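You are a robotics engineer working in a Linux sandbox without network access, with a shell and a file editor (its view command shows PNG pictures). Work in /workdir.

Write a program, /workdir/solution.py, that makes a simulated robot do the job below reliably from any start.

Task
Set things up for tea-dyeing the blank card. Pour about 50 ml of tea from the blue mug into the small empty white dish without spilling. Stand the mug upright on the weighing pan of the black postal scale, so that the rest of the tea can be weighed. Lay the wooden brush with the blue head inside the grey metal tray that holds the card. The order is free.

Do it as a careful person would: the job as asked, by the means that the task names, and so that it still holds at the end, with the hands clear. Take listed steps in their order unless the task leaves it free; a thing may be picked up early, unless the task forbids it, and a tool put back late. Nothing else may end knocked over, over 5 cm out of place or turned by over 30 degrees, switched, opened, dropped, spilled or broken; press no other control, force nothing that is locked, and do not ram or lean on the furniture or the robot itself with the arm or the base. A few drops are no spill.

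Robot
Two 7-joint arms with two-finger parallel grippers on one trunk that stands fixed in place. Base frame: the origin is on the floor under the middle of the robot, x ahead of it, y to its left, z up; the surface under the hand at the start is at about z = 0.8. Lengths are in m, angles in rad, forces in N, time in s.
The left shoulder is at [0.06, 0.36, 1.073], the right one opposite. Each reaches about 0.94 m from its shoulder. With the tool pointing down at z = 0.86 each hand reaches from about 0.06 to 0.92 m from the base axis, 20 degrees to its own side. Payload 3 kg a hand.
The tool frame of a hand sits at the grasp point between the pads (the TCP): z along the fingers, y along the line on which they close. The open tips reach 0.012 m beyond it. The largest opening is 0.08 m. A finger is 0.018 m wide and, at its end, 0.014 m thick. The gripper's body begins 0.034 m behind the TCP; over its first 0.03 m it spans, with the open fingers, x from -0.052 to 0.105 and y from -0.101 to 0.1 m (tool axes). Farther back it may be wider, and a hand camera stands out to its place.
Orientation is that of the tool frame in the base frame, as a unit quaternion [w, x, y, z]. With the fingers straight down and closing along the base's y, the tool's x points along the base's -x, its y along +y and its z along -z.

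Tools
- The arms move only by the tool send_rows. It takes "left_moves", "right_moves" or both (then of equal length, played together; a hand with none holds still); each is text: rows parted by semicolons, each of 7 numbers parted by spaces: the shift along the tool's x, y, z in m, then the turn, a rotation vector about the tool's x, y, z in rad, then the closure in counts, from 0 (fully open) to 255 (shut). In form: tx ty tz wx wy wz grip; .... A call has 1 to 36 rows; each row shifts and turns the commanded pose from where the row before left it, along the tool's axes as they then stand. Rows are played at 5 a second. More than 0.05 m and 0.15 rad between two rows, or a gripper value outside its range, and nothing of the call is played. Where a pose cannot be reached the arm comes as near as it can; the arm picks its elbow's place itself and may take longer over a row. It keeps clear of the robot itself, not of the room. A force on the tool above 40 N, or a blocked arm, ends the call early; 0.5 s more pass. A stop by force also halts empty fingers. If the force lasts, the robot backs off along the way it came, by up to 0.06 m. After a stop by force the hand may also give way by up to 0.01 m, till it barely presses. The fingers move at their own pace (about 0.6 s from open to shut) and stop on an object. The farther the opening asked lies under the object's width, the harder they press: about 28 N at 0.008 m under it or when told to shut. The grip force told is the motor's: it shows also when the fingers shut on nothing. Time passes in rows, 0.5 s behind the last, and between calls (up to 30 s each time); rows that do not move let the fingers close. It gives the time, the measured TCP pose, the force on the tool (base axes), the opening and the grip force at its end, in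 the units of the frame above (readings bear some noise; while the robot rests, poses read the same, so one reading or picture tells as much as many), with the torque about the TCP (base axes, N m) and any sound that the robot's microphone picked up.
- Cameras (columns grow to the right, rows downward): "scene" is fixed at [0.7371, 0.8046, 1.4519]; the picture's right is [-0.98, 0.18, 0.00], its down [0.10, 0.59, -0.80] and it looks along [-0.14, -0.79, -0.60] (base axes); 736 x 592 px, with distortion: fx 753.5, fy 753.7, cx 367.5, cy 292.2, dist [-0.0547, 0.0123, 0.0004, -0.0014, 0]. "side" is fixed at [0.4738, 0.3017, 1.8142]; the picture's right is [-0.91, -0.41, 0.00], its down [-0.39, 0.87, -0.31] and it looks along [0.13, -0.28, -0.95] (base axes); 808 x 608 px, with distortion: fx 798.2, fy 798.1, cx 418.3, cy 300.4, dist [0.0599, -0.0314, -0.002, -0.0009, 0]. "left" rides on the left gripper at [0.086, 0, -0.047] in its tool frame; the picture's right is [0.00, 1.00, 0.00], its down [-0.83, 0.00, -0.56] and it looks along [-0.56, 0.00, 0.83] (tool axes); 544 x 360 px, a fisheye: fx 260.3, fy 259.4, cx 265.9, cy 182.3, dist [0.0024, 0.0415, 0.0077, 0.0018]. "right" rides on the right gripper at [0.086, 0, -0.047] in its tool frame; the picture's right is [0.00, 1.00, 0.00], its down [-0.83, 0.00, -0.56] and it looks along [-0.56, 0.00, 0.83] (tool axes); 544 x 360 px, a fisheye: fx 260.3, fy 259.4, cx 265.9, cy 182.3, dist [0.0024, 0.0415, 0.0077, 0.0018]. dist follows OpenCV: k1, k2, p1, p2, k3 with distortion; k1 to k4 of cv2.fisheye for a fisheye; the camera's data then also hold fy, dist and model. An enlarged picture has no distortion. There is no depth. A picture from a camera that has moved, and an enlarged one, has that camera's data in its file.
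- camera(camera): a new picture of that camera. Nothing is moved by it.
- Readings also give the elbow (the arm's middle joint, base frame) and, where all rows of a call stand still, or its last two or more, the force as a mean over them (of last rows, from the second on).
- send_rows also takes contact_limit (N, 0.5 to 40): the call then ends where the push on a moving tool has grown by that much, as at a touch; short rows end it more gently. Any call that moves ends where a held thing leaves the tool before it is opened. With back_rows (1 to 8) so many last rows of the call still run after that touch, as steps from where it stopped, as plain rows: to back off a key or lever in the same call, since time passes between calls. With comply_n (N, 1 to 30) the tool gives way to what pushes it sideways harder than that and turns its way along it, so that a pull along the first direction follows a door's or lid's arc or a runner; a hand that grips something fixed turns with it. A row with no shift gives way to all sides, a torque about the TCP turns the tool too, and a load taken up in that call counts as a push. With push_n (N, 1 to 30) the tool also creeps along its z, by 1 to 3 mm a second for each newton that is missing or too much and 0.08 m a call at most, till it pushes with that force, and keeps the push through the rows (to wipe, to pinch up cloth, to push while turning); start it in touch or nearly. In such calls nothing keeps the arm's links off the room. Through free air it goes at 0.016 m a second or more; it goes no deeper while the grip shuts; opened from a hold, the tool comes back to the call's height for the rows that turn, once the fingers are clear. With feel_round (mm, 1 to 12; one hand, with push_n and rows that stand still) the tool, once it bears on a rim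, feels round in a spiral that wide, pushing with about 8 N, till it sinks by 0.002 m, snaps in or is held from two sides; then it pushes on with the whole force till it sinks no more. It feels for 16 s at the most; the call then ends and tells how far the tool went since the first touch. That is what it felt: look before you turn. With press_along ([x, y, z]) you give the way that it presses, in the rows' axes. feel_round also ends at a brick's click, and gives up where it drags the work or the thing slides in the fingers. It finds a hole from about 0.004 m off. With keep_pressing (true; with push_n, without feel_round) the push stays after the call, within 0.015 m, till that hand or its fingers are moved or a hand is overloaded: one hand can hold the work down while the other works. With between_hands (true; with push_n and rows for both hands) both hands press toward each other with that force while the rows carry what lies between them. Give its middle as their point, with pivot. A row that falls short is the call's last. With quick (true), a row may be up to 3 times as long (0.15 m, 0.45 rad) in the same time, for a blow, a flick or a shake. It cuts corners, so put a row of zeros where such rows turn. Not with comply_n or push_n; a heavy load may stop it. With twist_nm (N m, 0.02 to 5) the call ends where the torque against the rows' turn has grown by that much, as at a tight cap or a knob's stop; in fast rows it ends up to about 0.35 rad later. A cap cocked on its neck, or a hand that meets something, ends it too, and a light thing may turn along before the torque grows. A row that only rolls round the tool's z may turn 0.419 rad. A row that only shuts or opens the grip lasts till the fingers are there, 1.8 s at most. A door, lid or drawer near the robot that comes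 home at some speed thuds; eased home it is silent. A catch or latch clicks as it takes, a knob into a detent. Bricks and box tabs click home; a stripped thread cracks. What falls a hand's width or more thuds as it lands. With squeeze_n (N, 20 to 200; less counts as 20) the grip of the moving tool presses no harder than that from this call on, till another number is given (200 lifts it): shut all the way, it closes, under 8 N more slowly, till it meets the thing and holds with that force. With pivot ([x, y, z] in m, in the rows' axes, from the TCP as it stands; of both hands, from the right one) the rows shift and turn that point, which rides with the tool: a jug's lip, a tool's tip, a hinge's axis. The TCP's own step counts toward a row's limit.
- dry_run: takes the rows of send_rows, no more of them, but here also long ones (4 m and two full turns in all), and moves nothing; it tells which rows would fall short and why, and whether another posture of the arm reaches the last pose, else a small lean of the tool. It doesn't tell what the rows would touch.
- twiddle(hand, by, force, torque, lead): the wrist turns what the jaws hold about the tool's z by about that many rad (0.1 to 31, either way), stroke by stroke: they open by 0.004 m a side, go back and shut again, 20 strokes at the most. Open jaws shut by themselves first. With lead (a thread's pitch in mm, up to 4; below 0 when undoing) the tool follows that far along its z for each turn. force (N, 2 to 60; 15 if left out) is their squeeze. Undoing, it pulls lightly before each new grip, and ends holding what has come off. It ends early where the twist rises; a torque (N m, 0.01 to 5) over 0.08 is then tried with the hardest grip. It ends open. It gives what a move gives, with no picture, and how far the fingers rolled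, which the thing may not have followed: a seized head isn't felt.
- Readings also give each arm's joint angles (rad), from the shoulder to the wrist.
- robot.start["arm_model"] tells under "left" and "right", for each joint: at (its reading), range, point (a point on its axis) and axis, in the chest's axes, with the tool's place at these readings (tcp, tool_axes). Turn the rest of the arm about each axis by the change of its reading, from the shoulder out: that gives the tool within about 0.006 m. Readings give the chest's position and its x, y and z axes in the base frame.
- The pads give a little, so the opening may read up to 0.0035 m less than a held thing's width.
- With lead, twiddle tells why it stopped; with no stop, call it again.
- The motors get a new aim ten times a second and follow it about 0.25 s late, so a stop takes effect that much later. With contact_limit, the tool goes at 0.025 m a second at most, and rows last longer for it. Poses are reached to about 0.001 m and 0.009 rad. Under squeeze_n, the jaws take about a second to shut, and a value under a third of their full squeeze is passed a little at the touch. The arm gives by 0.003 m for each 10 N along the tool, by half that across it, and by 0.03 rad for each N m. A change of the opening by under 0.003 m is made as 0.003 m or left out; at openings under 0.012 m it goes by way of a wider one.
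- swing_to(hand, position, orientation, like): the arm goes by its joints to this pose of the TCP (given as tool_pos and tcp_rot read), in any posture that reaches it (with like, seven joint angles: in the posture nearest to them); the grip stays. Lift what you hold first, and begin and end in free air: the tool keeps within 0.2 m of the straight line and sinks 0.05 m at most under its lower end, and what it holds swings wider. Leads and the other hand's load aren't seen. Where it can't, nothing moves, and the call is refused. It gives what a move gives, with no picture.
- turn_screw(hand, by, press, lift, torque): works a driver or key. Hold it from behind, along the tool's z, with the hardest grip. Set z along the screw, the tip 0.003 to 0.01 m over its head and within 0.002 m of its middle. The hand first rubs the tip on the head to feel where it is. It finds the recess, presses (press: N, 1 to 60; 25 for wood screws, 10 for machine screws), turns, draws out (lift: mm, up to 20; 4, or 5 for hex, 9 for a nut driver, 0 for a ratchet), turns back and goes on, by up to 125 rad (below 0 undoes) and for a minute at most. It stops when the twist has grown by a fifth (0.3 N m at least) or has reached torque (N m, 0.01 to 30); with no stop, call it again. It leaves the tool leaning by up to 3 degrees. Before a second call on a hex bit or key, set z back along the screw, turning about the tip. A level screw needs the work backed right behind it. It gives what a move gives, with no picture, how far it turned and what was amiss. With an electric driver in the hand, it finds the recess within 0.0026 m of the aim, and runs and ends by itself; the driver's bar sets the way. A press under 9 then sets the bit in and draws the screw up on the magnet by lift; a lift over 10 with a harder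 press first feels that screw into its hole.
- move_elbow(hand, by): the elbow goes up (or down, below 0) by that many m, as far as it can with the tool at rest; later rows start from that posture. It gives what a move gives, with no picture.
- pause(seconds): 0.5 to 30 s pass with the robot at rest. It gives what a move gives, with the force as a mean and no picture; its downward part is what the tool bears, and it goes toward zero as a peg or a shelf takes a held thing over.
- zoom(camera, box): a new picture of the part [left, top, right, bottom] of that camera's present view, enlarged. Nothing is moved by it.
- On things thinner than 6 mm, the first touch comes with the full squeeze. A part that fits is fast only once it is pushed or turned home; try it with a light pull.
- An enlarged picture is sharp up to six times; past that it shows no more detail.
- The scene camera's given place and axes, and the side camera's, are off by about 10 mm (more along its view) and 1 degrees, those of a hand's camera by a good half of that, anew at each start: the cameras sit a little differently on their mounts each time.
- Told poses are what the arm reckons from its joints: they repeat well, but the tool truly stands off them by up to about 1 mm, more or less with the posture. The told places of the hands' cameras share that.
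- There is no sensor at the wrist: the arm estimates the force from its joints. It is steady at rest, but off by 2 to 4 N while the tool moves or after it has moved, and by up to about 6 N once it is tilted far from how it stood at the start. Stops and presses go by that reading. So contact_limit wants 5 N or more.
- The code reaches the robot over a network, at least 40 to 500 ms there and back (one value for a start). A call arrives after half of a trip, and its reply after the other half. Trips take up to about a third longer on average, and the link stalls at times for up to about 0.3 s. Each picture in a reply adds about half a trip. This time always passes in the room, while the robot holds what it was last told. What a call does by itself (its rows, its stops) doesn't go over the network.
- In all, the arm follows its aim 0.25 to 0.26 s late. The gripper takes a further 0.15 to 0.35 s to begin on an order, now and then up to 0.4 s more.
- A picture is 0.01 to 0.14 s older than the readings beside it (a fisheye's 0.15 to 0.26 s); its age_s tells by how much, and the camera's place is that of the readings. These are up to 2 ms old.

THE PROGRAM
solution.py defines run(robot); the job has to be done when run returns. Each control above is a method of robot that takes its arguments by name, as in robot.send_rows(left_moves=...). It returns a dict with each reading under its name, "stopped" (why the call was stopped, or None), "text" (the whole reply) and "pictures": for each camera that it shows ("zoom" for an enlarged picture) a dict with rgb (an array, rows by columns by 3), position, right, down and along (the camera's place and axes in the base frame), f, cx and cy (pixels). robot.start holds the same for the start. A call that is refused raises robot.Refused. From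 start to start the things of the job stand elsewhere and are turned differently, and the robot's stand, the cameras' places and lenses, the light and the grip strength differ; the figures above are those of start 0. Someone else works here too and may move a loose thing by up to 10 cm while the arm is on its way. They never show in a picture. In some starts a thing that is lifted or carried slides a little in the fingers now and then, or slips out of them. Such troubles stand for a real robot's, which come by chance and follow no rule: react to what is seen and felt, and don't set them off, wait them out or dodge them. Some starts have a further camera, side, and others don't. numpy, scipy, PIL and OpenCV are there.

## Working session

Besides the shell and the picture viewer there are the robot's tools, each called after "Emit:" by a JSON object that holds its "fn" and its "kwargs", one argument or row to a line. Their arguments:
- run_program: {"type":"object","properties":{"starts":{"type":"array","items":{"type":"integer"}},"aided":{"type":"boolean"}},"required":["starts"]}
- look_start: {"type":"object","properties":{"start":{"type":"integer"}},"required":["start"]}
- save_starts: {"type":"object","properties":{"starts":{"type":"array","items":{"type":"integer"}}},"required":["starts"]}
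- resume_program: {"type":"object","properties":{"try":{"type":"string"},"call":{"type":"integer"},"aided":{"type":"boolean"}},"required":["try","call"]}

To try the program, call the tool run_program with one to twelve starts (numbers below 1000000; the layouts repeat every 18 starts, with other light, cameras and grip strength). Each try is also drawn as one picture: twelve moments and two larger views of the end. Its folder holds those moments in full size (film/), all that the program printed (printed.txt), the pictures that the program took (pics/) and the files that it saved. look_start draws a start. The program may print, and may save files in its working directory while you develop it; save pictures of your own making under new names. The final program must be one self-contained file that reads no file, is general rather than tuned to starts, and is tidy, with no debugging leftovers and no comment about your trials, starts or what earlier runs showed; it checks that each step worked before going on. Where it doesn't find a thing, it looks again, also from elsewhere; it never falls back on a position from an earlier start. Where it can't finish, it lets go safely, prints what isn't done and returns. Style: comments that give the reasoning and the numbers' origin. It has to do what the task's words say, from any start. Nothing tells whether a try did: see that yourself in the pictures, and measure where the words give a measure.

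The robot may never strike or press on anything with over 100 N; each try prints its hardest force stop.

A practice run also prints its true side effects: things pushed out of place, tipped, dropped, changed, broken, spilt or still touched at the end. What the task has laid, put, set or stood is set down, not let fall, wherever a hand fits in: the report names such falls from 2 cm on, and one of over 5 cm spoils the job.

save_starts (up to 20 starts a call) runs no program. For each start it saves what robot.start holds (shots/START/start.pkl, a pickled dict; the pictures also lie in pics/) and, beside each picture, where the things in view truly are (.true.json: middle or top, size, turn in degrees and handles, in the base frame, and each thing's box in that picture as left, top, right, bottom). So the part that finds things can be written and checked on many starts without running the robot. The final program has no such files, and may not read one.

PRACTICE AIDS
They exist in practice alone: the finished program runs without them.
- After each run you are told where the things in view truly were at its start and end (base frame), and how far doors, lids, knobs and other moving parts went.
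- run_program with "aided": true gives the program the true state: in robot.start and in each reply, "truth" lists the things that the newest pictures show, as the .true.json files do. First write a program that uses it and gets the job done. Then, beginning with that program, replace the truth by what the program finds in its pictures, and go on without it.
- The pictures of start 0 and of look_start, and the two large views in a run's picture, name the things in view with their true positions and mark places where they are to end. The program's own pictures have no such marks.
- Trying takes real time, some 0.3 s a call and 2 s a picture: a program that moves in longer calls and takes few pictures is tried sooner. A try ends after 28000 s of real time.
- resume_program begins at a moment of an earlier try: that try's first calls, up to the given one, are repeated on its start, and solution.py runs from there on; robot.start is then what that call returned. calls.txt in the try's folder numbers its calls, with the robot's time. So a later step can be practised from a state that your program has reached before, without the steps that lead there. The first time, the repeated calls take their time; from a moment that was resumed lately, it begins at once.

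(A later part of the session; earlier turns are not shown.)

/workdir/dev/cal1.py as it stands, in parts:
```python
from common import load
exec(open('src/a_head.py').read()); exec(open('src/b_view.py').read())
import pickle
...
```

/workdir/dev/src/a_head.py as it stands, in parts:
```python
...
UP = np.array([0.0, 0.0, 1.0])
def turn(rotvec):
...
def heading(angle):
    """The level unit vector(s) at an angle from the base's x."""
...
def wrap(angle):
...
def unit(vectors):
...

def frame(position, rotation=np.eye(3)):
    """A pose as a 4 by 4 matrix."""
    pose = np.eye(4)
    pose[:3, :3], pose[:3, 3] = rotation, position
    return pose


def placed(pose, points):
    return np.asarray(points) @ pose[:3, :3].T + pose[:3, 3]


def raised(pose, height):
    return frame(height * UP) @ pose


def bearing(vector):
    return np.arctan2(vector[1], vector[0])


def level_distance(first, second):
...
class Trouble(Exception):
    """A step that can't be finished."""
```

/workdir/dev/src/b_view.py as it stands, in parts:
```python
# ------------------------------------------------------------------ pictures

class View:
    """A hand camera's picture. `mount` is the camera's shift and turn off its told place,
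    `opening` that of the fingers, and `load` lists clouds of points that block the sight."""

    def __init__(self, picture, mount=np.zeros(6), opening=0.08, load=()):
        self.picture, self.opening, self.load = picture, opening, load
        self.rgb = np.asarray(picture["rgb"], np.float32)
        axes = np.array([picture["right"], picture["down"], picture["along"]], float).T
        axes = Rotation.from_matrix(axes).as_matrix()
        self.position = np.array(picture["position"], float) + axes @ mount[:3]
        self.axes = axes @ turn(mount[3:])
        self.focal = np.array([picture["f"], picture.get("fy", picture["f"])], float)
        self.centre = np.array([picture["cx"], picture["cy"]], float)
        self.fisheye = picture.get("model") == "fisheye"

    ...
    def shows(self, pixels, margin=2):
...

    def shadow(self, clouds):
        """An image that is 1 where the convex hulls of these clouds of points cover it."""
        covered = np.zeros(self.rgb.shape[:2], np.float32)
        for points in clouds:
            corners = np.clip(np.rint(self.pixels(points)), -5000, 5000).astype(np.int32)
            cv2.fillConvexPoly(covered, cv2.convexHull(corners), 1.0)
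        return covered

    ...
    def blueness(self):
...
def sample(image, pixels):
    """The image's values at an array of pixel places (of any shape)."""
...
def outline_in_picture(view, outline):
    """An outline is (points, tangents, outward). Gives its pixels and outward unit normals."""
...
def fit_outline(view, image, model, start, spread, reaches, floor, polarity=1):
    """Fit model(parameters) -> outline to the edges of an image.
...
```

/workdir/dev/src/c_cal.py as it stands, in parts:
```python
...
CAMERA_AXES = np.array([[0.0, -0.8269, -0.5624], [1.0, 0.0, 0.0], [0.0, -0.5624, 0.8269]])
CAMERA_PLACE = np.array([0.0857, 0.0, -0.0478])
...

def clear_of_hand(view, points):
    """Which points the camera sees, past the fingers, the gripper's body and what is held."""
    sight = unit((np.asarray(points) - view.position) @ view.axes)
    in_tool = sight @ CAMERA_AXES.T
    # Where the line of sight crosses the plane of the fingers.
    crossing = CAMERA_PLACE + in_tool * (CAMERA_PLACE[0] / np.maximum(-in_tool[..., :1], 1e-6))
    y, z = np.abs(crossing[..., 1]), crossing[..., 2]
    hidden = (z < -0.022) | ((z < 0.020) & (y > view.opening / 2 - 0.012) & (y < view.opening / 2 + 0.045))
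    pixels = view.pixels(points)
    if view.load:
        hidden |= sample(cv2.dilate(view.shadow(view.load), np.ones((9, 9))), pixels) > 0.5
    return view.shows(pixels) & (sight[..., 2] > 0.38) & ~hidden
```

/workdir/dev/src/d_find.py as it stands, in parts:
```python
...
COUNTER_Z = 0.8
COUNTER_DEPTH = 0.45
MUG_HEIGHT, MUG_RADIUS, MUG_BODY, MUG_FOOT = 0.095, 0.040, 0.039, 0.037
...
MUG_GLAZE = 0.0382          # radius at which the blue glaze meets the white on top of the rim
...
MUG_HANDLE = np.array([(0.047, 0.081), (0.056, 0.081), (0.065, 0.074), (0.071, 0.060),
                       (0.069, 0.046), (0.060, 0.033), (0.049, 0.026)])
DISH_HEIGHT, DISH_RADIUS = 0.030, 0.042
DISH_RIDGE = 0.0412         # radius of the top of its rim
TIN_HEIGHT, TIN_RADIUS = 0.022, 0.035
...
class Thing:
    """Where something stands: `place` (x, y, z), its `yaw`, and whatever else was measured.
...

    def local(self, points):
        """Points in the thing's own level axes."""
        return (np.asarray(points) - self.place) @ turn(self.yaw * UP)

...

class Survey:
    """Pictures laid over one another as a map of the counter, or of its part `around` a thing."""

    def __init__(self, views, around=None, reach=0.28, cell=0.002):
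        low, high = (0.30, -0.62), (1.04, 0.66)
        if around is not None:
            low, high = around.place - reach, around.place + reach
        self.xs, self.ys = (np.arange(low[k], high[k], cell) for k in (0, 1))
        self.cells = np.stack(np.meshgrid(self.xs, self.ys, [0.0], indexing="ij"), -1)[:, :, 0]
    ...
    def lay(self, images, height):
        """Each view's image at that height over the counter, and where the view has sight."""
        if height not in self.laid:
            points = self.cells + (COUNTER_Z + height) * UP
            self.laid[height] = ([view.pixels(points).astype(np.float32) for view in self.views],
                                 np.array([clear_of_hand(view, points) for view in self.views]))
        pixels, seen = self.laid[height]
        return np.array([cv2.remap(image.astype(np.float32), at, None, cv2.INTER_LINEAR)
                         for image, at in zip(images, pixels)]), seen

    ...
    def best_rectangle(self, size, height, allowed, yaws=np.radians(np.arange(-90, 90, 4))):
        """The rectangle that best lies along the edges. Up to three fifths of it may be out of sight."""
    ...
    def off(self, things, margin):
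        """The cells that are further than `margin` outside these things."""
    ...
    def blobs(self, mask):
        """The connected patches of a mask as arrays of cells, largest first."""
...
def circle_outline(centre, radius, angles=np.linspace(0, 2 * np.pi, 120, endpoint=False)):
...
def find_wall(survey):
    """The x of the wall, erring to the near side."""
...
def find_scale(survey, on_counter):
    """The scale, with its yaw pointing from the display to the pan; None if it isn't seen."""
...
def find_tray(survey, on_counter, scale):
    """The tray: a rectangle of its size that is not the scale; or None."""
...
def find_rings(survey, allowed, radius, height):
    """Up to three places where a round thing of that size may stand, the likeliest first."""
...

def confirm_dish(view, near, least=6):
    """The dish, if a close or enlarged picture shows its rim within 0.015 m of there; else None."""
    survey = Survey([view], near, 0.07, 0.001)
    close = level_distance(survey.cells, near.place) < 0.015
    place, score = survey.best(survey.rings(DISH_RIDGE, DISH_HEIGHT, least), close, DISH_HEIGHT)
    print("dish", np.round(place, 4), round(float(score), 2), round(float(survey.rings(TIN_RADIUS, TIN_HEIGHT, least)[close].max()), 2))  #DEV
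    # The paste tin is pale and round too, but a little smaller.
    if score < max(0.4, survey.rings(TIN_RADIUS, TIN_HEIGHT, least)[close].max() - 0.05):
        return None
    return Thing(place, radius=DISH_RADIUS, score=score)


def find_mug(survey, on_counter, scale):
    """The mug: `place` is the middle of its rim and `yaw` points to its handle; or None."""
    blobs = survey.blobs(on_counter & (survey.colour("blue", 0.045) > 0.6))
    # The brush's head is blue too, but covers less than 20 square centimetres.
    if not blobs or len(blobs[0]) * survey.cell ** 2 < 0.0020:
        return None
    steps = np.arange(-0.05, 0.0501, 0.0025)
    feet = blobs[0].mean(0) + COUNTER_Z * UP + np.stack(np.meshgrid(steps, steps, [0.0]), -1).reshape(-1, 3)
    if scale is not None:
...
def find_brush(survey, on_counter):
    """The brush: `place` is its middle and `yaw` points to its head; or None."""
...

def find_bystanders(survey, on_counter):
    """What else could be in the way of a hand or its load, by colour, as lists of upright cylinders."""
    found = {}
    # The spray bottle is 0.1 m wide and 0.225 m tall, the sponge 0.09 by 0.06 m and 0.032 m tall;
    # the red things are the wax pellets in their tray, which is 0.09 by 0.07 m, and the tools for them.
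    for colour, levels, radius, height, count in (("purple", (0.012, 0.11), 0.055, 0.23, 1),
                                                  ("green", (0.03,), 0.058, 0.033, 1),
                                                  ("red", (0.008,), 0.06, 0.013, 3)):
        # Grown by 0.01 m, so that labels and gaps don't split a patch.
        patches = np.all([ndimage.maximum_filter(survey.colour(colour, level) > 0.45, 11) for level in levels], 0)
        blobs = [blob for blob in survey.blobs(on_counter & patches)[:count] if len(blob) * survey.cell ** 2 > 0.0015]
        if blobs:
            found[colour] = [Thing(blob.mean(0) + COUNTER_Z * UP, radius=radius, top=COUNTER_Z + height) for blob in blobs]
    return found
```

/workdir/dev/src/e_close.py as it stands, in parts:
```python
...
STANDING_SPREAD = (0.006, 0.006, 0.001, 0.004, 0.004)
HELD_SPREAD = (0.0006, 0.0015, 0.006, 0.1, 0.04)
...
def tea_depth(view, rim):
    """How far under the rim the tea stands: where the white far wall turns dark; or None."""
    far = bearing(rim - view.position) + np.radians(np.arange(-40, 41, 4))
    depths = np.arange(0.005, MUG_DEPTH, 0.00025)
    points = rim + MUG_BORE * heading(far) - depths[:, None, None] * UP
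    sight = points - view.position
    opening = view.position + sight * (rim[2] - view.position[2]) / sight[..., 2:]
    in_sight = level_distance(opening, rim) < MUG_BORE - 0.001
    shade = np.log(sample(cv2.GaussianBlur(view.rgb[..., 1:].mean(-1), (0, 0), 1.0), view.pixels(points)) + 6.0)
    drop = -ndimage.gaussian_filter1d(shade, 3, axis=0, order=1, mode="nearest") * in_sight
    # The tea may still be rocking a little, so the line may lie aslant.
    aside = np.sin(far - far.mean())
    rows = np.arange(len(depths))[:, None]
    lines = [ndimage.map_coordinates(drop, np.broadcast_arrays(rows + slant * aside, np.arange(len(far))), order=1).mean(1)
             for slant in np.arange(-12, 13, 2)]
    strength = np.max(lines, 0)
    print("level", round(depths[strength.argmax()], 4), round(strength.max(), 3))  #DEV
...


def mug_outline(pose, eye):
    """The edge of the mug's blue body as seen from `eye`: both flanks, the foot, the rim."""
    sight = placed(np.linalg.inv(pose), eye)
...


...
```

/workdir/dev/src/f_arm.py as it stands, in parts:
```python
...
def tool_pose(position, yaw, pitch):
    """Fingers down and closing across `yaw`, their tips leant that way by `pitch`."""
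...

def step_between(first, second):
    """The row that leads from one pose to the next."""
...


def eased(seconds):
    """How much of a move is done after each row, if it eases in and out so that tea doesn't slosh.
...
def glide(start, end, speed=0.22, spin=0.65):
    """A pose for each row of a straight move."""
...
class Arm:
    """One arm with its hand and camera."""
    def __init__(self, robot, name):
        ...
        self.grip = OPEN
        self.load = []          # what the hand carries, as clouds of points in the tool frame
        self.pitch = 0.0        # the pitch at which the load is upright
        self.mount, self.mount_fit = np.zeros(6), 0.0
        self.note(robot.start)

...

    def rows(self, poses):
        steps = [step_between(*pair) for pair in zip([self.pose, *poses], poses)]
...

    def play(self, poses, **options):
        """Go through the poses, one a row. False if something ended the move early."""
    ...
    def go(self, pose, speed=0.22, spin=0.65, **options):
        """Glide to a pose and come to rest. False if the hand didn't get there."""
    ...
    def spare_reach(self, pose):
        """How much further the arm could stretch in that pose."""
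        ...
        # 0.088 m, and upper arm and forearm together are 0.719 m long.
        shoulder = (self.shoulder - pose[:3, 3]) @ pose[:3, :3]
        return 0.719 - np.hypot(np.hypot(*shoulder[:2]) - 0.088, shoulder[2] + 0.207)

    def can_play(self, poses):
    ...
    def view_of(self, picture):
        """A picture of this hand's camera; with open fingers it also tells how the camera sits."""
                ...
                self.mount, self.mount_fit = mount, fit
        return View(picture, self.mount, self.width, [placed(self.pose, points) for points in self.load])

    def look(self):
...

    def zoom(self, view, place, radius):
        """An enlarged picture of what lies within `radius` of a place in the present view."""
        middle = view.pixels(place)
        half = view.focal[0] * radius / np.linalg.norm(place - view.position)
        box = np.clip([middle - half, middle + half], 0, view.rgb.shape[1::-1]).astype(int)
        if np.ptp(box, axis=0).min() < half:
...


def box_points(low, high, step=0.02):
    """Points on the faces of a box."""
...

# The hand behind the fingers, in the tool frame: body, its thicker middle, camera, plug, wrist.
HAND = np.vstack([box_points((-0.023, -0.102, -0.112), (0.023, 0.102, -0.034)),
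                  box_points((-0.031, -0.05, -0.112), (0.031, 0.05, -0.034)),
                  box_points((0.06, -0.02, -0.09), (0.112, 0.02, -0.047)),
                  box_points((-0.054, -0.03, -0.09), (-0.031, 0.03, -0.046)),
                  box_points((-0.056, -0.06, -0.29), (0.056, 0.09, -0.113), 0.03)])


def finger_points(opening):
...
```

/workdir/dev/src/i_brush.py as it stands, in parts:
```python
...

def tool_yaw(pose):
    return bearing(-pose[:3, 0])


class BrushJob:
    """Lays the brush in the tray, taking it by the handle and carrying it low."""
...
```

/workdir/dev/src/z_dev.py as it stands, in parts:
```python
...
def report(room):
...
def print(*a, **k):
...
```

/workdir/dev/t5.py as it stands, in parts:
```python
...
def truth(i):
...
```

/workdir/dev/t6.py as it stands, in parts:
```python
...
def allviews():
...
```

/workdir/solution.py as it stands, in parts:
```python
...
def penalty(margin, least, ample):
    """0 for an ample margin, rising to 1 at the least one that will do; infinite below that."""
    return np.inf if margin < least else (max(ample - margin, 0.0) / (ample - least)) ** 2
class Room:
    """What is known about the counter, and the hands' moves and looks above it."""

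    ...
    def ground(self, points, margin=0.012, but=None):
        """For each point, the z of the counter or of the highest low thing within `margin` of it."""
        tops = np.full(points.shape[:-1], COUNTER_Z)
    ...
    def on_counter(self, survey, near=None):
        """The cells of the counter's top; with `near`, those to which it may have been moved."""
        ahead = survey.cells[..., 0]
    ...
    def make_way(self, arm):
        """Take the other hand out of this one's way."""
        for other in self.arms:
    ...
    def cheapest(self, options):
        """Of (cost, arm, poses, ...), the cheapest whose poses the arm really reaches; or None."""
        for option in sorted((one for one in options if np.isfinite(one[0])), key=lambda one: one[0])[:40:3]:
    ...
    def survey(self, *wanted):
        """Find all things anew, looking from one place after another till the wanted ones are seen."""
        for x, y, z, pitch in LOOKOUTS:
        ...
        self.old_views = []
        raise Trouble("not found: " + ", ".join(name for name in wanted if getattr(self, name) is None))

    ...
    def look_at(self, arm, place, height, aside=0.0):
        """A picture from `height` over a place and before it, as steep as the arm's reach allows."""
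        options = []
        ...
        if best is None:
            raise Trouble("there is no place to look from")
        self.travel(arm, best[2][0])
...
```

View /workdir/dev/m.png

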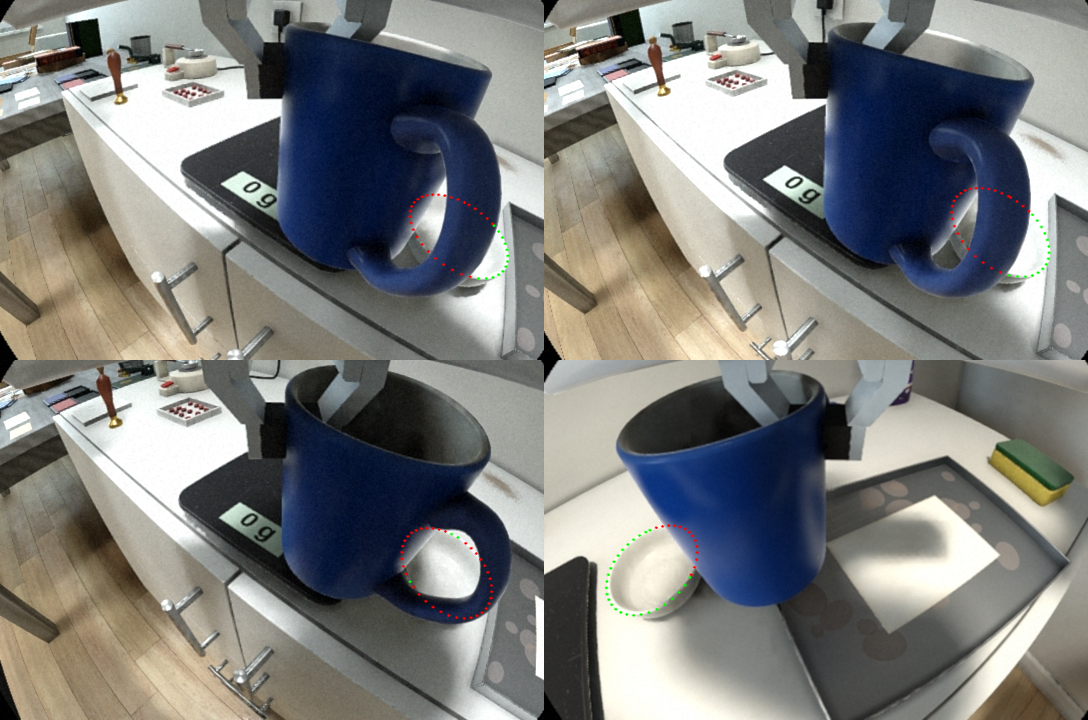

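```bash
cd /workdir/dev
python3 - <<'E'
p='src/d_find.py'; s=open(p).read()
old=s[s.index('def find_bystanders('):]
s=s.replace(old,'''def find_bystanders(survey, on_counter):
    """What else could be in the way of a hand or its load, by colour, as lists of upright cylinders."""
    found = {}
    # The spray bottle is 0.1 m wide and 0.225 m tall, the sponge 0.09 by 0.06 m and 0.032 m tall;
    # the red things are the wax pellets in their tray, which is 0.09 by 0.07 m, and the tools for them.
    for colour, level, foot, radius, height, count in (("purple", 0.005, 0.065, 0.055, 0.23, 1),
                                                       ("green", 0.03, 0.13, 0.058, 0.033, 1),
                                                       ("red", 0.008, 0.13, 0.06, 0.013, 3)):
        # Grown by 0.01 m, so that labels and gaps don't split a patch.
        patches = ndimage.maximum_filter(survey.colour(colour, level) > 0.45, 11)
        for blob in survey.blobs(on_counter & patches)[:count]:
            if len(blob) * survey.cell ** 2 > 0.0015:
                # A tall thing is smeared over the map behind its foot.
                away = min((level_distance(blob, view.position) for view in survey.views), key=np.min)
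                place = blob[away < away.min() + foot].mean(0) + COUNTER_Z * UP
                found.setdefault(colour, []).append(Thing(place, radius=radius, top=COUNTER_Z + height))
    return found


''')
old=s[s.index('    def local(self, points):'):s.index('class Survey:')]
s=s.replace(old,'''    def pose(self):
        return level_pose(self.place, self.yaw)

    def local(self, points):
        """Points in the thing's own level axes."""
        return (np.asarray(points) - self.place) @ self.pose()[:3, :3]

    def beside(self, points):
        """How far points are outside the thing, seen from above."""
        local = np.abs(self.local(points))
        along, across = local[..., 0] - self.size[0] / 2, local[..., 1] - self.size[1] / 2
        return (np.hypot(np.maximum(along, 0), np.maximum(across, 0))
                + np.minimum(np.maximum(along, across), 0) - self.radius)

    def gaps(self, points):
        return np.maximum(self.beside(points), points[..., 2] - self.top)


''')
old=s[s.index('def confirm_dish('):s.index('def find_mug(')]
s=s.replace(old,'''def confirm_dish(view, near, within=0.015, least=6):
    """The dish, if a close or enlarged picture shows its rim `within` that far of there; else None."""
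    survey = Survey([view], near, within + 0.05, 0.001)
    close = level_distance(survey.cells, near.place) < within
    place, score = survey.best(survey.rings(DISH_RIDGE, DISH_HEIGHT, least), close, DISH_HEIGHT)
    print("dish", np.round(place, 4), round(float(score), 2), round(float(survey.rings(TIN_RADIUS, TIN_HEIGHT)[close].max()), 2), clear_of_hand(view, circle_outline(place, DISH_RIDGE)[0]).mean().round(2))  #DEV
    # The paste tin is pale and round too, but a little smaller.
    if score < max(0.48, survey.rings(TIN_RADIUS, TIN_HEIGHT)[close].max() - 0.05):
        return None
    return Thing(place, radius=DISH_RADIUS, score=score)


def still_there(view, thing):
    """Whether a rectangular thing's edges lie within 0.016 m of where they were, and no better elsewhere."""
    survey, height = Survey([view], thing), thing.top - COUNTER_Z
    apart = level_distance(survey.cells, thing.place)
    here, elsewhere = (survey.best_rectangle(thing.size, height, apart < reach, thing.yaw + np.radians([-4, 0, 4]))
                       for reach in (0.016, 0.12))
    print("there", np.round(here.place - thing.place, 3), round(float(here.score), 2), np.round(elsewhere.place - thing.place, 3), round(float(elsewhere.score), 2))  #DEV
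    return here.score > max(0.4, elsewhere.score - 0.1)


''')
open(p,'w').write(s)

p='src/a_head.py'; s=open(p).read()
old=s[s.index('def frame('):s.index('def raised(')]
s=s.replace(old,'''def frame(position, rotation=np.eye(3)):
    """A pose as a 4 by 4 matrix; many positions or rotations give many poses."""
    pose = np.zeros(np.broadcast_shapes(np.shape(position)[:-1], np.shape(rotation)[:-2]) + (4, 4))
    pose[..., :3, :3], pose[..., :3, 3], pose[..., 3, 3] = rotation, position, 1.0
    return pose


def level_pose(position, yaw):
    return frame(position, np.stack([heading(yaw), heading(yaw + np.pi / 2), 0 * heading(yaw) + UP], -1))


def placed(pose, points):
    """Points given in a pose's frame, in the frame around it; for many poses, a cloud for each."""
    shift = pose[..., None, :3, 3] if pose.ndim > 2 else pose[:3, 3]
    return np.asarray(points) @ np.swapaxes(pose[..., :3, :3], -1, -2) + shift


''')
open(p,'w').write(s)

p='src/b_view.py'; s=open(p).read()
old=s[s.index('class View:'):s.index('        self.rgb = np.asarray(')]
s=s.replace(old,'''class View:
    """A camera's picture. `hiding` lists clouds of points that block the sight. For a hand's
    camera, `mount` is its shift and turn off its told place, and `opening` that of the fingers."""

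    def __init__(self, picture, hiding=(), mount=np.zeros(6), opening=None):
        self.picture, self.hiding, self.mount, self.opening = picture, hiding, mount, opening
''')
s=s.replace('''    def shadow(self, clouds):''','''    def zoom(self, robot, camera, place, radius):
        """An enlarged picture of what lies within `radius` of a place; this one if that is outside it."""
        middle = self.pixels(place)
        half = self.focal[0] * radius / np.linalg.norm(place - self.position)
        box = np.clip([middle - half, middle + half], 0, self.rgb.shape[1::-1]).astype(int)
        if np.ptp(box, axis=0).min() < half:
            return self
        picture = robot.zoom(camera=camera, box=box.ravel().tolist())["pictures"]["zoom"]
        return View(picture, self.hiding, self.mount, self.opening)

    def shadow(self, clouds):''')
open(p,'w').write(s)

p='src/c_cal.py'; s=open(p).read()
old=s[s.index('def clear_of_hand('):]
s=s.replace(old,'''def in_sight(view, points):
    """Which points a camera sees, past its own hand and whatever else hides them."""
    pixels = view.pixels(points)
    seen = view.shows(pixels)
    if view.hiding:
        seen &= sample(cv2.dilate(view.shadow(view.hiding), np.ones((9, 9))), pixels) < 0.5
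    if view.opening is None:
        return seen
    sight = unit((np.asarray(points) - view.position) @ view.axes)
    in_tool = sight @ CAMERA_AXES.T
    # Where the line of sight crosses the plane of the fingers.
    crossing = CAMERA_PLACE + in_tool * (CAMERA_PLACE[0] / np.maximum(-in_tool[..., :1], 1e-6))
    y, z = np.abs(crossing[..., 1]), crossing[..., 2]
    hidden = (z < -0.022) | ((z < 0.020) & (y > view.opening / 2 - 0.012) & (y < view.opening / 2 + 0.045))
    return seen & (sight[..., 2] > 0.38) & ~hidden


''')
open(p,'w').write(s)

p='src/e_close.py'; s=open(p).read()
s=s.replace('in_sight = level_distance(opening, rim)','inside = level_distance(opening, rim)').replace('mode="nearest") * in_sight','mode="nearest") * inside')
old=s[s.index('def mug_outline('):]
s=s.replace(old,'''def mug_outline(view, pose, handle, tcp):
    """The edge of the mug's blue body in a view, in the mug's own frame: both flanks, the foot, the rim.

    What is outside the picture or near the handle or the fingers is left out.
    """
    eye, tcp = placed(np.linalg.inv(pose), [view.position, tcp])
    facing, half = bearing(eye), np.arccos(min(MUG_BODY / np.hypot(*eye[:2]), 1.0))
    rows = [(MUG_BODY * heading(angle) - depth * UP, UP, heading(angle))
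            for angle in (facing - half, facing + half) for depth in np.linspace(0.012, 0.084, 9)]
    for angle in facing + half * np.linspace(-0.8, 0.8, 21):
        outward, along = heading(angle), heading(angle + np.pi / 2)
        rows += [(MUG_FOOT * outward - (MUG_HEIGHT - 0.003) * UP, along, -UP),
                 (MUG_GLAZE * outward, along, UP)]
    outline = np.stack(rows, 1)
    points = outline[0]
    arc = heading(handle) * MUG_HANDLE[:, :1] + (MUG_HANDLE[:, 1:] - MUG_HEIGHT) * UP
    apart = np.linalg.norm(unit(points - eye)[:, None] - unit(arc - eye), axis=-1) * np.linalg.norm(arc - eye, axis=-1)
    clear = (apart.min(1) > 0.010) & (np.linalg.norm(points - tcp, axis=1) > 0.017)
    return outline[:, clear & view.shows(view.pixels(placed(pose, points)), 6)]


def placed_outline(pose, outline):
    return placed(pose, outline[0]), *(outline[1:] @ pose[:3, :3].T)


def shifted_mug(pose, tcp, change):
    """A mug's pose shifted along its x, y and z, and tilted about its x and y at the TCP."""
    pivot = placed(np.linalg.inv(pose), tcp)
    return pose @ frame(pivot, turn(change[..., 3:] @ np.eye(2, 3))) @ frame(change[..., :3] - pivot)


def slid_mug(view, last, handle, tcp):
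    """Roughly how a held mug hangs now: since its last pose it may have sunk, swung and drooped."""
    outline = mug_outline(view, last, handle, tcp)
    normals = outline_in_picture(view, placed_outline(last, outline))[1]
    changes = np.stack(np.meshgrid(0.0, 0.0, np.arange(0.002, -0.025, -0.002), np.radians(np.arange(-16, 17, 2)),
                                   np.radians(np.arange(-4, 21, 2))), -1).reshape(-1, 5)
    poses = shifted_mug(last, tcp, changes)
    pixels, image = view.pixels(placed(poses, outline[0])), view.blueness()
    steps = np.clip(sample(image, pixels - 4 * normals) - sample(image, pixels + 4 * normals), -15, 15) / 15
    return poses[(steps.mean(1) - 0.01 * np.linalg.norm(changes / HELD_SPREAD, axis=1)).argmax()]


def fit_mug(view, guess, handle, tcp, spread):
    """The pose of a mug right before the hand, and the share of its outline that was found.

    A mug's pose has its origin in the middle of the rim and z up its axis; `handle` is the
    handle's direction in it. `spread` is how far it may be off the guess, as for shifted_mug.
    """
    outline = mug_outline(view, guess, handle, tcp)
    reaches = (20, 9, 4, 2) if spread is STANDING_SPREAD else (7, 4, 2)
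    change, on_edge = fit_outline(view, view.blueness(), lambda by: placed_outline(shifted_mug(guess, tcp, by), outline),
                                  np.zeros(5), spread, reaches, 2.0, -1)
    print("mugfit", np.round(change[:3] * 1000, 1), np.round(np.degrees(change[3:]), 1), len(on_edge), round(on_edge.mean(), 2))  #DEV
    return shifted_mug(guess, tcp, change), on_edge.mean()


''')
open(p,'w').write(s)

p='src/f_arm.py'; s=open(p).read()
s=s.replace('''        self.load = []          # what the hand carries, as clouds of points in the tool frame
        self.pitch = 0.0        # the pitch at which the load is upright
''','''        self.held = None        # the pose of what the hand carries, in the tool frame
        self.shape = []         # its shape, as clouds of points in its own frame
''')
s=s.replace('''    def rows(self, poses):''','''    def load_pose(self):
        return self.pose @ self.held

    def load(self):
        """What the hand carries, as clouds of points."""
        return [] if self.held is None else [placed(self.load_pose(), points) for points in self.shape]

    def rows(self, poses):''')
s=s.replace('''        return View(picture, self.mount, self.width, [placed(self.pose, points) for points in self.load])''','''        return View(picture, self.load(), self.mount, self.width)''')
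old=s[s.index('    def zoom(self, view'):s.index('def box_points')]
s=s.replace(old,'''    def zoom(self, view, place, radius):
        return view.zoom(self.robot, self.name, place, radius)


''')
s=s.replace('''        shoulder = (self.shoulder - pose[:3, 3]) @ pose[:3, :3]
        return 0.719 - np.hypot(np.hypot(*shoulder[:2]) - 0.088, shoulder[2] + 0.207)''','''        x, y, z = np.einsum("...i,...ij->j...", self.shoulder - pose[..., :3, 3], pose[..., :3, :3])
        return 0.719 - np.hypot(np.hypot(x, y) - 0.088, z + 0.207)''')
s=s.replace('''HAND = np.vstack([box_points((-0.023, -0.102, -0.112), (0.023, 0.102, -0.034)),
                  box_points((-0.031, -0.05, -0.112), (0.031, 0.05, -0.034)),
                  box_points((0.06, -0.02, -0.09), (0.112, 0.02, -0.047)),
                  box_points((-0.054, -0.03, -0.09), (-0.031, 0.03, -0.046)),
                  box_points((-0.056, -0.06, -0.29), (0.056, 0.09, -0.113), 0.03)])
''','''HAND_PARTS = [box_points((-0.023, -0.102, -0.112), (0.023, 0.102, -0.034)),
              box_points((-0.031, -0.05, -0.112), (0.031, 0.05, -0.034)),
              box_points((0.06, -0.02, -0.09), (0.112, 0.02, -0.047)),
              box_points((-0.054, -0.03, -0.09), (-0.031, 0.03, -0.046)),
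              box_points((-0.056, -0.06, -0.29), (0.056, 0.09, -0.113), 0.03)]
HAND = np.vstack(HAND_PARTS)
''')
open(p,'w').write(s)
E
sed -i 's/clear_of_hand/in_sight/g' src/*.py
cat > src/g_room.py <<'E'
# ------------------------------------------------------------------ the counter and the ways over it

SHELF_Z, SHELF_DEPTH = 1.43, 0.24
# Where the hands look over the counter from, in turn: x, y (mirrored for the right hand), z, pitch.
LOOKOUTS = [(0.48, 0.17, 1.12, 0.1), (0.58, 0.22, 1.06, -0.15), (0.44, 0.28, 1.04, 0.3), (0.62, 0.15, 1.08, 0.05)]
REST = {"left": (0.38, 0.45, 1.12), "right": (0.38, -0.30, 1.12)}
# Loads are carried just clear of what lies below, so that one that slips doesn't fall far,
# and in legs, so that the hold can be checked on the way.
CARRY_GAP, CARRY_LEG, CARRY_SPEED = 0.013, 0.16, 0.13
LOW = 0.05                  # a load goes over things up to this height, and round taller ones


def penalty(margin, least, ample):
    """0 for an ample margin, rising to 1 at the least one that will do; infinite below that."""
    return np.inf if margin < least else (max(ample - margin, 0.0) / (ample - least)) ** 2


class Room:
    """What is known about the counter, and the hands' moves and looks above it."""

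    def __init__(self, robot):
        self.robot = robot
        self.arms = [Arm(robot, "left"), Arm(robot, "right")]
        self.old_views = [arm.view_of(robot.start["pictures"][arm.name]) for arm in self.arms]
        self.wall = np.inf
        self.scale = self.tray = self.dish = self.mug = self.brush = None
        self.bystanders = {}

    def things(self, but=None):
        known = [self.scale, self.tray, self.dish, self.mug, self.brush, *itertools.chain(*self.bystanders.values())]
        return [thing for thing in known if thing is not None and thing is not but]

    def clearance(self, points, but=None):
        """The least gap between a cloud of points (or each of many) and the wall, the shelf or a thing."""
        to_wall = self.wall - points[..., 0]
        gaps = np.minimum(to_wall, np.maximum(SHELF_Z - points[..., 2], to_wall - SHELF_DEPTH))
        for thing in self.things(but):
            gaps = np.minimum(gaps, thing.gaps(points))
        return gaps.min(-1)

    def ground(self, points, margin=0.012, but=None):
        """For each point, the z of the counter or of the highest low thing within `margin` of it."""
        tops = np.full(points.shape[:-1], COUNTER_Z)
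        for thing in self.things(but):
            if thing.top < COUNTER_Z + LOW:
                tops = np.maximum(tops, thing.top * (thing.beside(points) < margin))
        return tops

    def on_counter(self, survey, near=None):
        """The cells of the counter's top; with `near`, those to which it may have been moved."""
        ahead = survey.cells[..., 0]
        cells = (ahead < self.wall + 0.004) & (ahead > self.wall - COUNTER_DEPTH)
        return cells if near is None else cells & (level_distance(survey.cells, near.place) < near.size[0] / 2 + 0.15)

    def travel(self, arm, goal):
        """Move an empty hand: straight if that is clear, else by way of poses higher up and further back."""
        body = np.vstack([HAND, finger_points(arm.width)])
        ways = [[goal]] + [[frame(shift) @ arm.pose, frame(shift) @ goal, goal]
                           for shift in ((-0.01, 0, 0.05), (-0.04, 0, 0.10), (-0.14, 0, 0.10))]

        def room_along(way):
            poses = np.array([pose for pair in zip([arm.pose, *way], way) for pose in glide(*pair)])
            return min(self.clearance(placed(poses, body)).min(), 0.025)

        rooms = np.array([room_along(way) for way in ways])
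        if rooms[0] < rooms.max() - 0.003: print("detour", np.round(rooms, 3))  #DEV
        return all(arm.go(pose) for pose in ways[np.argmax(rooms > rooms.max() - 0.003)])

    def low_way(self, arm, goal, bow, delay):
        """A way for the load to over a goal, bowed to one side, that turns only after a share `delay` of it.

        Gives its cost, and rows of: the distance gone, the load's x, y, z, its yaw.
        """
        start, shares = arm.load_pose(), np.linspace(0, 1, 25)
        shift = (goal - start)[:3, 3] * (1, 1, 0)
        places = start[:3, 3] + np.outer(shares, shift) + np.outer(4 * bow * shares * (1 - shares), np.cross(UP, shift))
        spin = wrap(tool_yaw(goal @ np.linalg.inv(arm.held))) - wrap(tool_yaw(arm.pose))
        spin += wrap(bearing(goal[:3, 0]) - bearing(start[:3, 0]) - spin)
        yaws = bearing(start[:3, 0]) + spin * np.maximum(shares - delay, 0) / (1 - delay)
        # A turn counts as the way of a point 0.2 m out.
        gone = np.cumsum(np.r_[0.0, np.hypot(level_distance(places[1:], places[:-1]), 0.2 * np.diff(yaws))] + 1e-6)
        load = placed(level_pose(places, yaws), np.vstack(arm.shape))
        lifts = CARRY_GAP + (self.ground(load) - load[..., 2]).max(1)
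        lifts = (lifts - 0.7 * np.abs(gone - gone[:, None])).max(1)
        places[:, 2] += lifts
        load[..., 2] += lifts[:, None]
        tools = level_pose(places, yaws)[2::2] @ np.linalg.inv(arm.held)
        margins = np.array([self.clearance(placed(tools, HAND)), self.clearance(load[2::2]), arm.spare_reach(tools),
                            places[2::2, 0] - 0.03 - (self.wall - COUNTER_DEPTH)])
        height = load[1:, :, 2].min(1) - COUNTER_Z - CARRY_GAP
        cost = gone[-1] + 40 * np.diff(gone) @ height + 30 * np.maximum(0.01 - margins, 0).sum()
        return cost, np.column_stack([gone, places, yaws])

    def carry(self, arm, goal, holds):
        """Take the load, upright, to over a pose. False if it is stopped, or holds() fails after a leg."""
        way = min((self.low_way(arm, goal, bow, delay) for delay in (0.0, 0.4) for bow in (0.0, -0.2, 0.2, -0.4, 0.4)),
                  key=lambda one: one[0])[1]
        legs = int(way[-1, 0] / CARRY_LEG) + 1
        length = way[-1, 0] / legs
        for leg in range(legs):
            gone = length * (leg + np.r_[0.0, eased(length / CARRY_SPEED), 1.0])
            rows = np.array([np.interp(gone, way[:, 0], column) for column in way.T[1:]]).T
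            first, *poses = level_pose(rows[:, :3], rows[:, 3]) @ np.linalg.inv(arm.held)
            done = arm.play(glide(arm.pose, first, 0.06) + poses)
            print("leg", arm.last["t"], round(length, 3), np.round(arm.pose[:3, 3], 3), arm.width)  #DEV
            if not (holds() and done):
                return False
        return True

    def free_place(self, arm):
        """The nearest upright pose of the load in which it has bare counter under and around it."""
        start = level_pose(arm.load_pose()[:3, 3], bearing(arm.load_pose()[:3, 0]))
        steps = np.arange(-0.2, 0.201, 0.02)
        for shift in sorted(itertools.product(steps, steps, [0.0]), key=np.linalg.norm):
            pose = frame(shift) @ start
            load, tool = placed(pose, np.vstack(arm.shape)), pose @ np.linalg.inv(arm.held)
            if (self.ground(load).max() == COUNTER_Z and load[:, 0].min() > self.wall - COUNTER_DEPTH + 0.03
                    and arm.spare_reach(tool) > 0.003 and self.clearance(np.vstack([load, placed(tool, HAND)])) > 0.004):
                return pose
        return start

    def rest(self, arm):
        pose = tool_pose(REST[arm.name], 0.0, 0.1)
        if arm.held is None and level_distance(arm.pose[:3, 3], pose[:3, 3]) > 0.02:
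            self.travel(arm, pose)

    def make_way(self, arm):
        """Take the other hand out of this one's way."""
        for other in self.arms:
            if other is not arm:
                self.rest(other)

    def cheapest(self, options):
        """Of (cost, arm, poses, ...), the cheapest whose poses the arm really reaches; or None."""
        for option in sorted((one for one in options if np.isfinite(one[0])), key=lambda one: one[0])[:40:3]:
            self.make_way(option[1])
            if option[1].can_play(option[2]):
                return option
        return None

    def survey(self, *wanted):
        """Find all things anew, looking from one place after another till the wanted ones are seen."""
        missing = wanted
        for x, y, z, pitch in LOOKOUTS:
            # The hand that is further out goes first, so that the two don't meet.
            for arm in sorted(self.arms, key=lambda one: -one.pose[0, 3]):
                self.travel(arm, tool_pose((x, arm.side * y, z), 0.0, pitch))
            views, earlier = [arm.look() for arm in self.arms], self.old_views
            # Earlier pictures fill in what the fingers hide, but mislead if something was moved since.
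            for chosen in [views + earlier, views] if earlier else [views]:
                seen = self.interpret(Survey(chosen), views, "dish" in missing)
                missing = [name for name in missing if name not in seen]
                if not missing:
                    self.old_views = []
                    return
            self.old_views = views
        self.old_views = []
        raise Trouble("not found: " + ", ".join(missing))

    def interpret(self, survey, views, with_dish):
        """Note what a survey shows, and give the names of the things seen. `views` are the hands' present ones."""
        if not np.isfinite(self.wall):
            self.wall = find_wall(survey)
        counter = self.on_counter(survey)
        self.bystanders.update(find_bystanders(survey, counter))
        scale = find_scale(survey, counter)
        seen = {"scale": scale, "tray": find_tray(survey, counter, scale or self.scale),
                "mug": find_mug(survey, counter, scale or self.scale), "brush": find_brush(survey, counter)}
        bare = counter & survey.off([scale, seen["tray"], seen["mug"], *self.bystanders.get("green", [])], 0.01)
        # Other round things can pass for the white dish on the map, but not in an enlarged picture.
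        for ring in find_rings(survey, bare, DISH_RIDGE, DISH_HEIGHT) if with_dish else []:
            rim = circle_outline(ring.place, DISH_RADIUS)[0]
            arm, view = max(zip(self.arms, views), key=lambda pair: in_sight(pair[1], rim).mean()
                            - level_distance(pair[1].position, ring.place))
            seen["dish"] = confirm_dish(arm.zoom(view, ring.place, 0.065), ring)
            if seen["dish"]:
                tins = find_rings(survey, bare & survey.off([seen["dish"]], 0.02), TIN_RADIUS, TIN_HEIGHT)
                self.bystanders["tin"] = [tin for tin in tins[:1] if tin.score > 0.25]
                break
        seen = {name: thing for name, thing in seen.items() if thing is not None}
        vars(self).update(seen)
        report(self, seen)  #DEV
        return seen

    def look_at(self, arm, place, height, aside=0.0):
        """A picture from `height` over a place and before it, as steep as the arm's reach allows."""
        options = []
        outward = bearing(place - arm.shoulder)
        body = np.vstack([HAND, finger_points(arm.width)])
        for yaw, pitch, more in itertools.product(outward + np.radians(np.arange(-45, 46, 15)),
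                                                  np.arange(0.1, 0.61, 0.1), (0.0, 0.04, 0.08)):
            # The place then lies between the picture's edge and the fingertips.
            slant = max(0.6, pitch + 0.38)
            eye = place + (height + more) * (UP - np.tan(slant) * heading(yaw)) + aside * heading(yaw + np.pi / 2)
            pose = tool_pose(eye, yaw, pitch) @ frame(-CAMERA_PLACE)
            cost = (pitch + 0.3 * abs(yaw - outward / 2) + 10 * more + penalty(arm.spare_reach(pose), 0.005, 0.03)
                    + penalty(self.clearance(placed(pose, body)), 0.012, 0.035))
            options.append((cost, arm, [pose]))
        best = self.cheapest(options)
        if best is None:
            raise Trouble("there is no place to look from")
        self.travel(arm, best[2][0])
        return arm.look()

    def find_again(self, arm, name, height):
        """Look at a thing from close by, since someone may have moved it.

        If it isn't seen from two places, the whole counter is surveyed. Gives the picture in which
        it was found, else None.
        """
        thing = getattr(self, name)
        for more, aside in ((0.0, 0.0), (0.07, 0.05 * arm.side)):
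            view = self.look_at(arm, thing.place, height + more, aside)
            survey = Survey([view], thing)
            cells = self.on_counter(survey, thing)
            if name == "dish":
                rings = find_rings(survey, cells, DISH_RIDGE, DISH_HEIGHT)
                found = next(filter(None, (confirm_dish(arm.zoom(view, ring.place, 0.065), ring) for ring in rings)), None)
            elif name in ("mug", "tray"):
                found = (find_mug if name == "mug" else find_tray)(survey, cells, self.scale)
            else:
                found = (find_brush if name == "brush" else find_scale)(survey, cells)
            print("again", name, None if found is None else (np.round(found.place, 4), round(np.degrees(found.yaw)), round(float(found.score), 2)))  #DEV
            if found is not None:
                setattr(self, name, found)
                return view
        self.survey(name)
        return None


E
python3 - <<'E'
p='/workdir/dev/src/f_arm.py'; s=open(p).read()
s=s.replace('''def step_between(''','''def tool_yaw(pose):
    return bearing(-pose[:3, 0])


def step_between(''')
open(p,'w').write(s)
E
cat src_v1/h_mug.py | sed -n 1,45p | grep -n "POUR_\|def " | head -20
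```

```text
3:POUR_ML = 50.0
6:POUR_STEP_ML = 3.5          # a row; slower tea creeps down the mug's wall, faster tea overshoots the dish
7:POUR_LAG_ML = 17.0          # what then stands above the lip, and stays in the mug when it tips back
13:def mug_points(handle):
21:def pouring_pose(dish, azimuth, tilt, ahead):
29:def pouring_course(volume, amount):
31:    least = volume - amount - POUR_LAG_ML
32:    rows = max(round((volume - least) / POUR_STEP_ML), 1)
```

```bash
cd /workdir/runs; grep -v "^mugfit\|^dish\|^rim\|^level" 023_start1806/log.txt | cut -c1-170 | head -60
```

```text
wall 0.892 scale (0.558 0.156 0) tray (0.556 -0.164 -90) dish None mug (0.834 -0.005 -160) brush (0.761 -0.217 -57) ['(0.818 -0.462 0)', '(0.539 -0.350 0)']
wall 0.892 scale (0.558 0.156 0) tray (0.556 -0.164 -90) dish (0.527 0.019 0) mug (0.834 -0.005 -160) brush (0.761 -0.217 -57) ['(0.810 -0.449 0)', '(0.537 -0.350 0)']
pinch right 0.86 [0.821 0.031 0.879] [ 0.37  0.13 -0.92]
again mug (array([ 0.8361, -0.0017,  0.895 ]), -160, 0.74)
volume 181.0 poured 0.0
pinch right 0.5 [0.818 0.034 0.879] [ 0.37  0.13 -0.92]
pinched 0.0058
  held 40.9 [-37.2  -2.2 -16.7] [-4.3  0.1] 0.0058
leg 44.4 0.39 [0.724 0.056 0.895] 0.0058
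  held 44.4 [-37.2  -2.9 -16.6] [-3.1 -0. ] 0.0058
leg 47.6 0.292 [0.631 0.076 0.91 ] 0.0058
  held 47.6 [-37.   -2.7 -16.4] [-2.3  0. ] 0.0058
leg 50.8 0.259 [0.589 0.151 0.911] 0.0054
  held 50.8 [-37.2  -2.8 -15. ] [-1.7  3.8] 0.0054
leg 53.9 0.167 [0.523 0.104 0.925] 0.0054
  held 53.9 [-36.7  -2.5 -15.2] [-0.9  1.7] 0.0054
leg 57.1 0.108 [0.443 0.119 0.923] 0.0054
  held 57.1 [-36.7  -1.9 -15.1] [0.3 1. ] 0.0054
detour [0.015 0.025 0.025 0.021]
again dish (array([0.5316, 0.0196, 0.83  ]), 0, 0.66)
leg 68.7 0.229 [ 0.526 -0.001  0.925] 0.0051
  held 68.7 [-36.5  -1.3 -13.3] [-1.4  6.6] 0.0051
leg 72.0 0.194 [0.536 0.09  0.927] 0.0051
  held 72.0 [-36.7  -2.7 -12.9] [-0.9  2.9] 0.0051
leg 74.8 0.124 [0.504 0.139 0.927] 0.0051
  held 74.8 [-36.5  -0.9 -13.3] [-0.2  2.1] 0.0051
leg 77.8 0.077 [0.45  0.119 0.925] 0.0051
  held 77.8 [-36.6  -1.1 -13.1] [0. 0.] 0.0051
detour [0.015 0.025 0.025 0.02 ]
again dish (array([0.5322, 0.0196, 0.83  ]), 0, 0.71)
leg 89.4 0.232 [0.529 0.    0.928] 0.0051
  held 89.4 [-36.6  -1.1 -13. ] [-1.4  5.4] 0.0051
leg 92.7 0.195 [0.537 0.091 0.927] 0.0051
  held 92.7 [-36.6  -2.4 -12.2] [-1.   2.4] 0.0051
leg 95.4 0.124 [0.504 0.14  0.927] 0.0051
  held 95.4 [-36.4  -1.7 -12.9] [-0.5  1.2] 0.0051
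leg 98.4 0.078 [0.45  0.118 0.924] 0.0051
  held 98.4 [-36.2  -1.3 -13.2] [0.2 0.4] 0.0051
detour [0.014 0.025 0.025 0.02 ]
again dish (array([0.5316, 0.0194, 0.83  ]), 0, 0.68)
leg 110.2 0.187 [ 0.601 -0.04   0.912] 0.0048
leg 112.6 0.093 [0.636 0.045 0.904] 0.0048
stopped right 116.5 stopped in row 16 (right hand): the force on the tool changed by as much as was asked; the commanded pose now lies on the row's line, as far along as 
set [0.6518 0.0132 0.8991] [-2.0, -0.6, -0.6] 0.0048
again mug (array([0.6606, 0.015 , 0.895 ]), -156, 0.54)
volume 181.0 poured 0.0
pinch right 0.13 [0.654 0.052 0.879] [ 0.1   0.01 -1.  ]
pinched 0.0054
  held 132.3 [-37.6  -1.1 -15.6] [-1.7 -1.2] 0.0051
leg 135.8 0.264 [0.6   0.11  0.917] 0.0045
  held 135.8 [-37.3  -1.7   3.4] [-0.6 -0.6] 0.0045
leg 139.3 0.108 [0.7   0.07  0.921] 0.0045
stopped right 143.4 stopped in row 18 (right hand): the force on the tool changed by as much as was asked; the commanded pose now lies on the row's line, as far along as 
set [0.7116 0.0345 0.8958] [-0.1, -0.9, -2.7] 0.0045
again mug (array([0.7164, 0.0314, 0.895 ]), -144, 0.59)
volume 181.0 poured 0.0
pinch right 0.16 [0.703 0.072 0.879] [ 0.1   0.03 -1.  ]
pinched 0.0048
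  held 158.6 [-37.4  -1.3 -15. ] [-3.5 -0.4] 0.0048
leg 162.2 0.294 [0.63  0.132 0.914] 0.0048
```

```bash
cd /workdir/runs; grep -v "^mugfit\|^dish\|^rim\|^level" 023_start1806/log.txt | cut -c1-150 | sed -n '61,200p' | grep -B2 -A3 "stopped\|0\.0$\|0.000" | head -70
```

```text
leg 181.7 0.161 [0.63  0.015 0.923] 0.0042
leg 184.0 0.08 [0.71  0.015 0.907] 0.0042
stopped right 187.2 stopped in row 13 (right hand): the force on the tool changed by as much as was asked; the commanded pose now lies on the row's li
set [ 0.7289 -0.0163  0.8948] [-0.4, -0.2, -2.5] 0.0042
again mug (array([ 0.7337, -0.0201,  0.895 ]), -132, 0.62)
volume 181.0 poured 0.0
pinch right 0.21 [0.71  0.017 0.879] [ 0.09  0.05 -1.  ]
pinched 0.0045
  held 202.1 [-37.5  -2.5 -15.8] [-2.3 -0.8] 0.0045
--
leg 257.9 0.165 [ 0.63  -0.041  0.916] 0.0042
leg 260.3 0.083 [ 0.709 -0.022  0.899] 0.0042
stopped right 262.5 stopped in row 8 (right hand): the force on the tool changed by as much as was asked; the commanded pose now lies on the row's lin
set [ 0.726  -0.0539  0.9009] [0.4, -0.2, -1.0] 0.0042
again mug (array([ 0.7299, -0.0558,  0.895 ]), -136, 0.63)
volume 181.0 poured 0.0
pinch right 0.19 [ 0.711 -0.02   0.879] [ 0.09  0.04 -1.  ]
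pinched 0.0048
  held 277.4 [-37.   -1.6 -16.1] [-3.3 -0.7] 0.0048
--
leg 302.4 0.161 [0.629 0.014 0.918] 0.0042
leg 304.8 0.081 [0.708 0.014 0.902] 0.0042
stopped right 307.8 stopped in row 12 (right hand): the force on the tool changed by as much as was asked; the commanded pose now lies on the row's li
set [ 0.7279 -0.0184  0.8946] [-0.5, -0.7, -0.7] 0.0042
again mug (array([ 0.7326, -0.0187,  0.895 ]), -132, 0.65)
volume 182.0 poured 0.0
pinch right 0.21 [0.709 0.016 0.879] [ 0.09  0.05 -1.  ]
pinched 0.0045
  held 322.8 [-37.4  -2.2 -15.4] [-2.6 -1.3] 0.0045
--
leg 381.7 0.165 [ 0.63  -0.042  0.91 ] 0.0042
leg 384.1 0.082 [ 0.709 -0.021  0.893] 0.0042
stopped right 386.1 stopped in row 7 (right hand): the force on the tool changed by as much as was asked; the commanded pose now lies on the row's lin
set [ 0.7262 -0.0538  0.9023] [-0.2, -0.2, 0.0] 0.0042
again mug (array([ 0.7349, -0.0536,  0.895 ]), -132, 0.63)
volume 181.0 poured 0.0
pinch right 0.21 [ 0.712 -0.019  0.879] [ 0.09  0.05 -1.  ]
pinched 0.0048
  held 401.4 [-37.4  -1.8 -15.6] [-2.  -1.1] 0.0048
```

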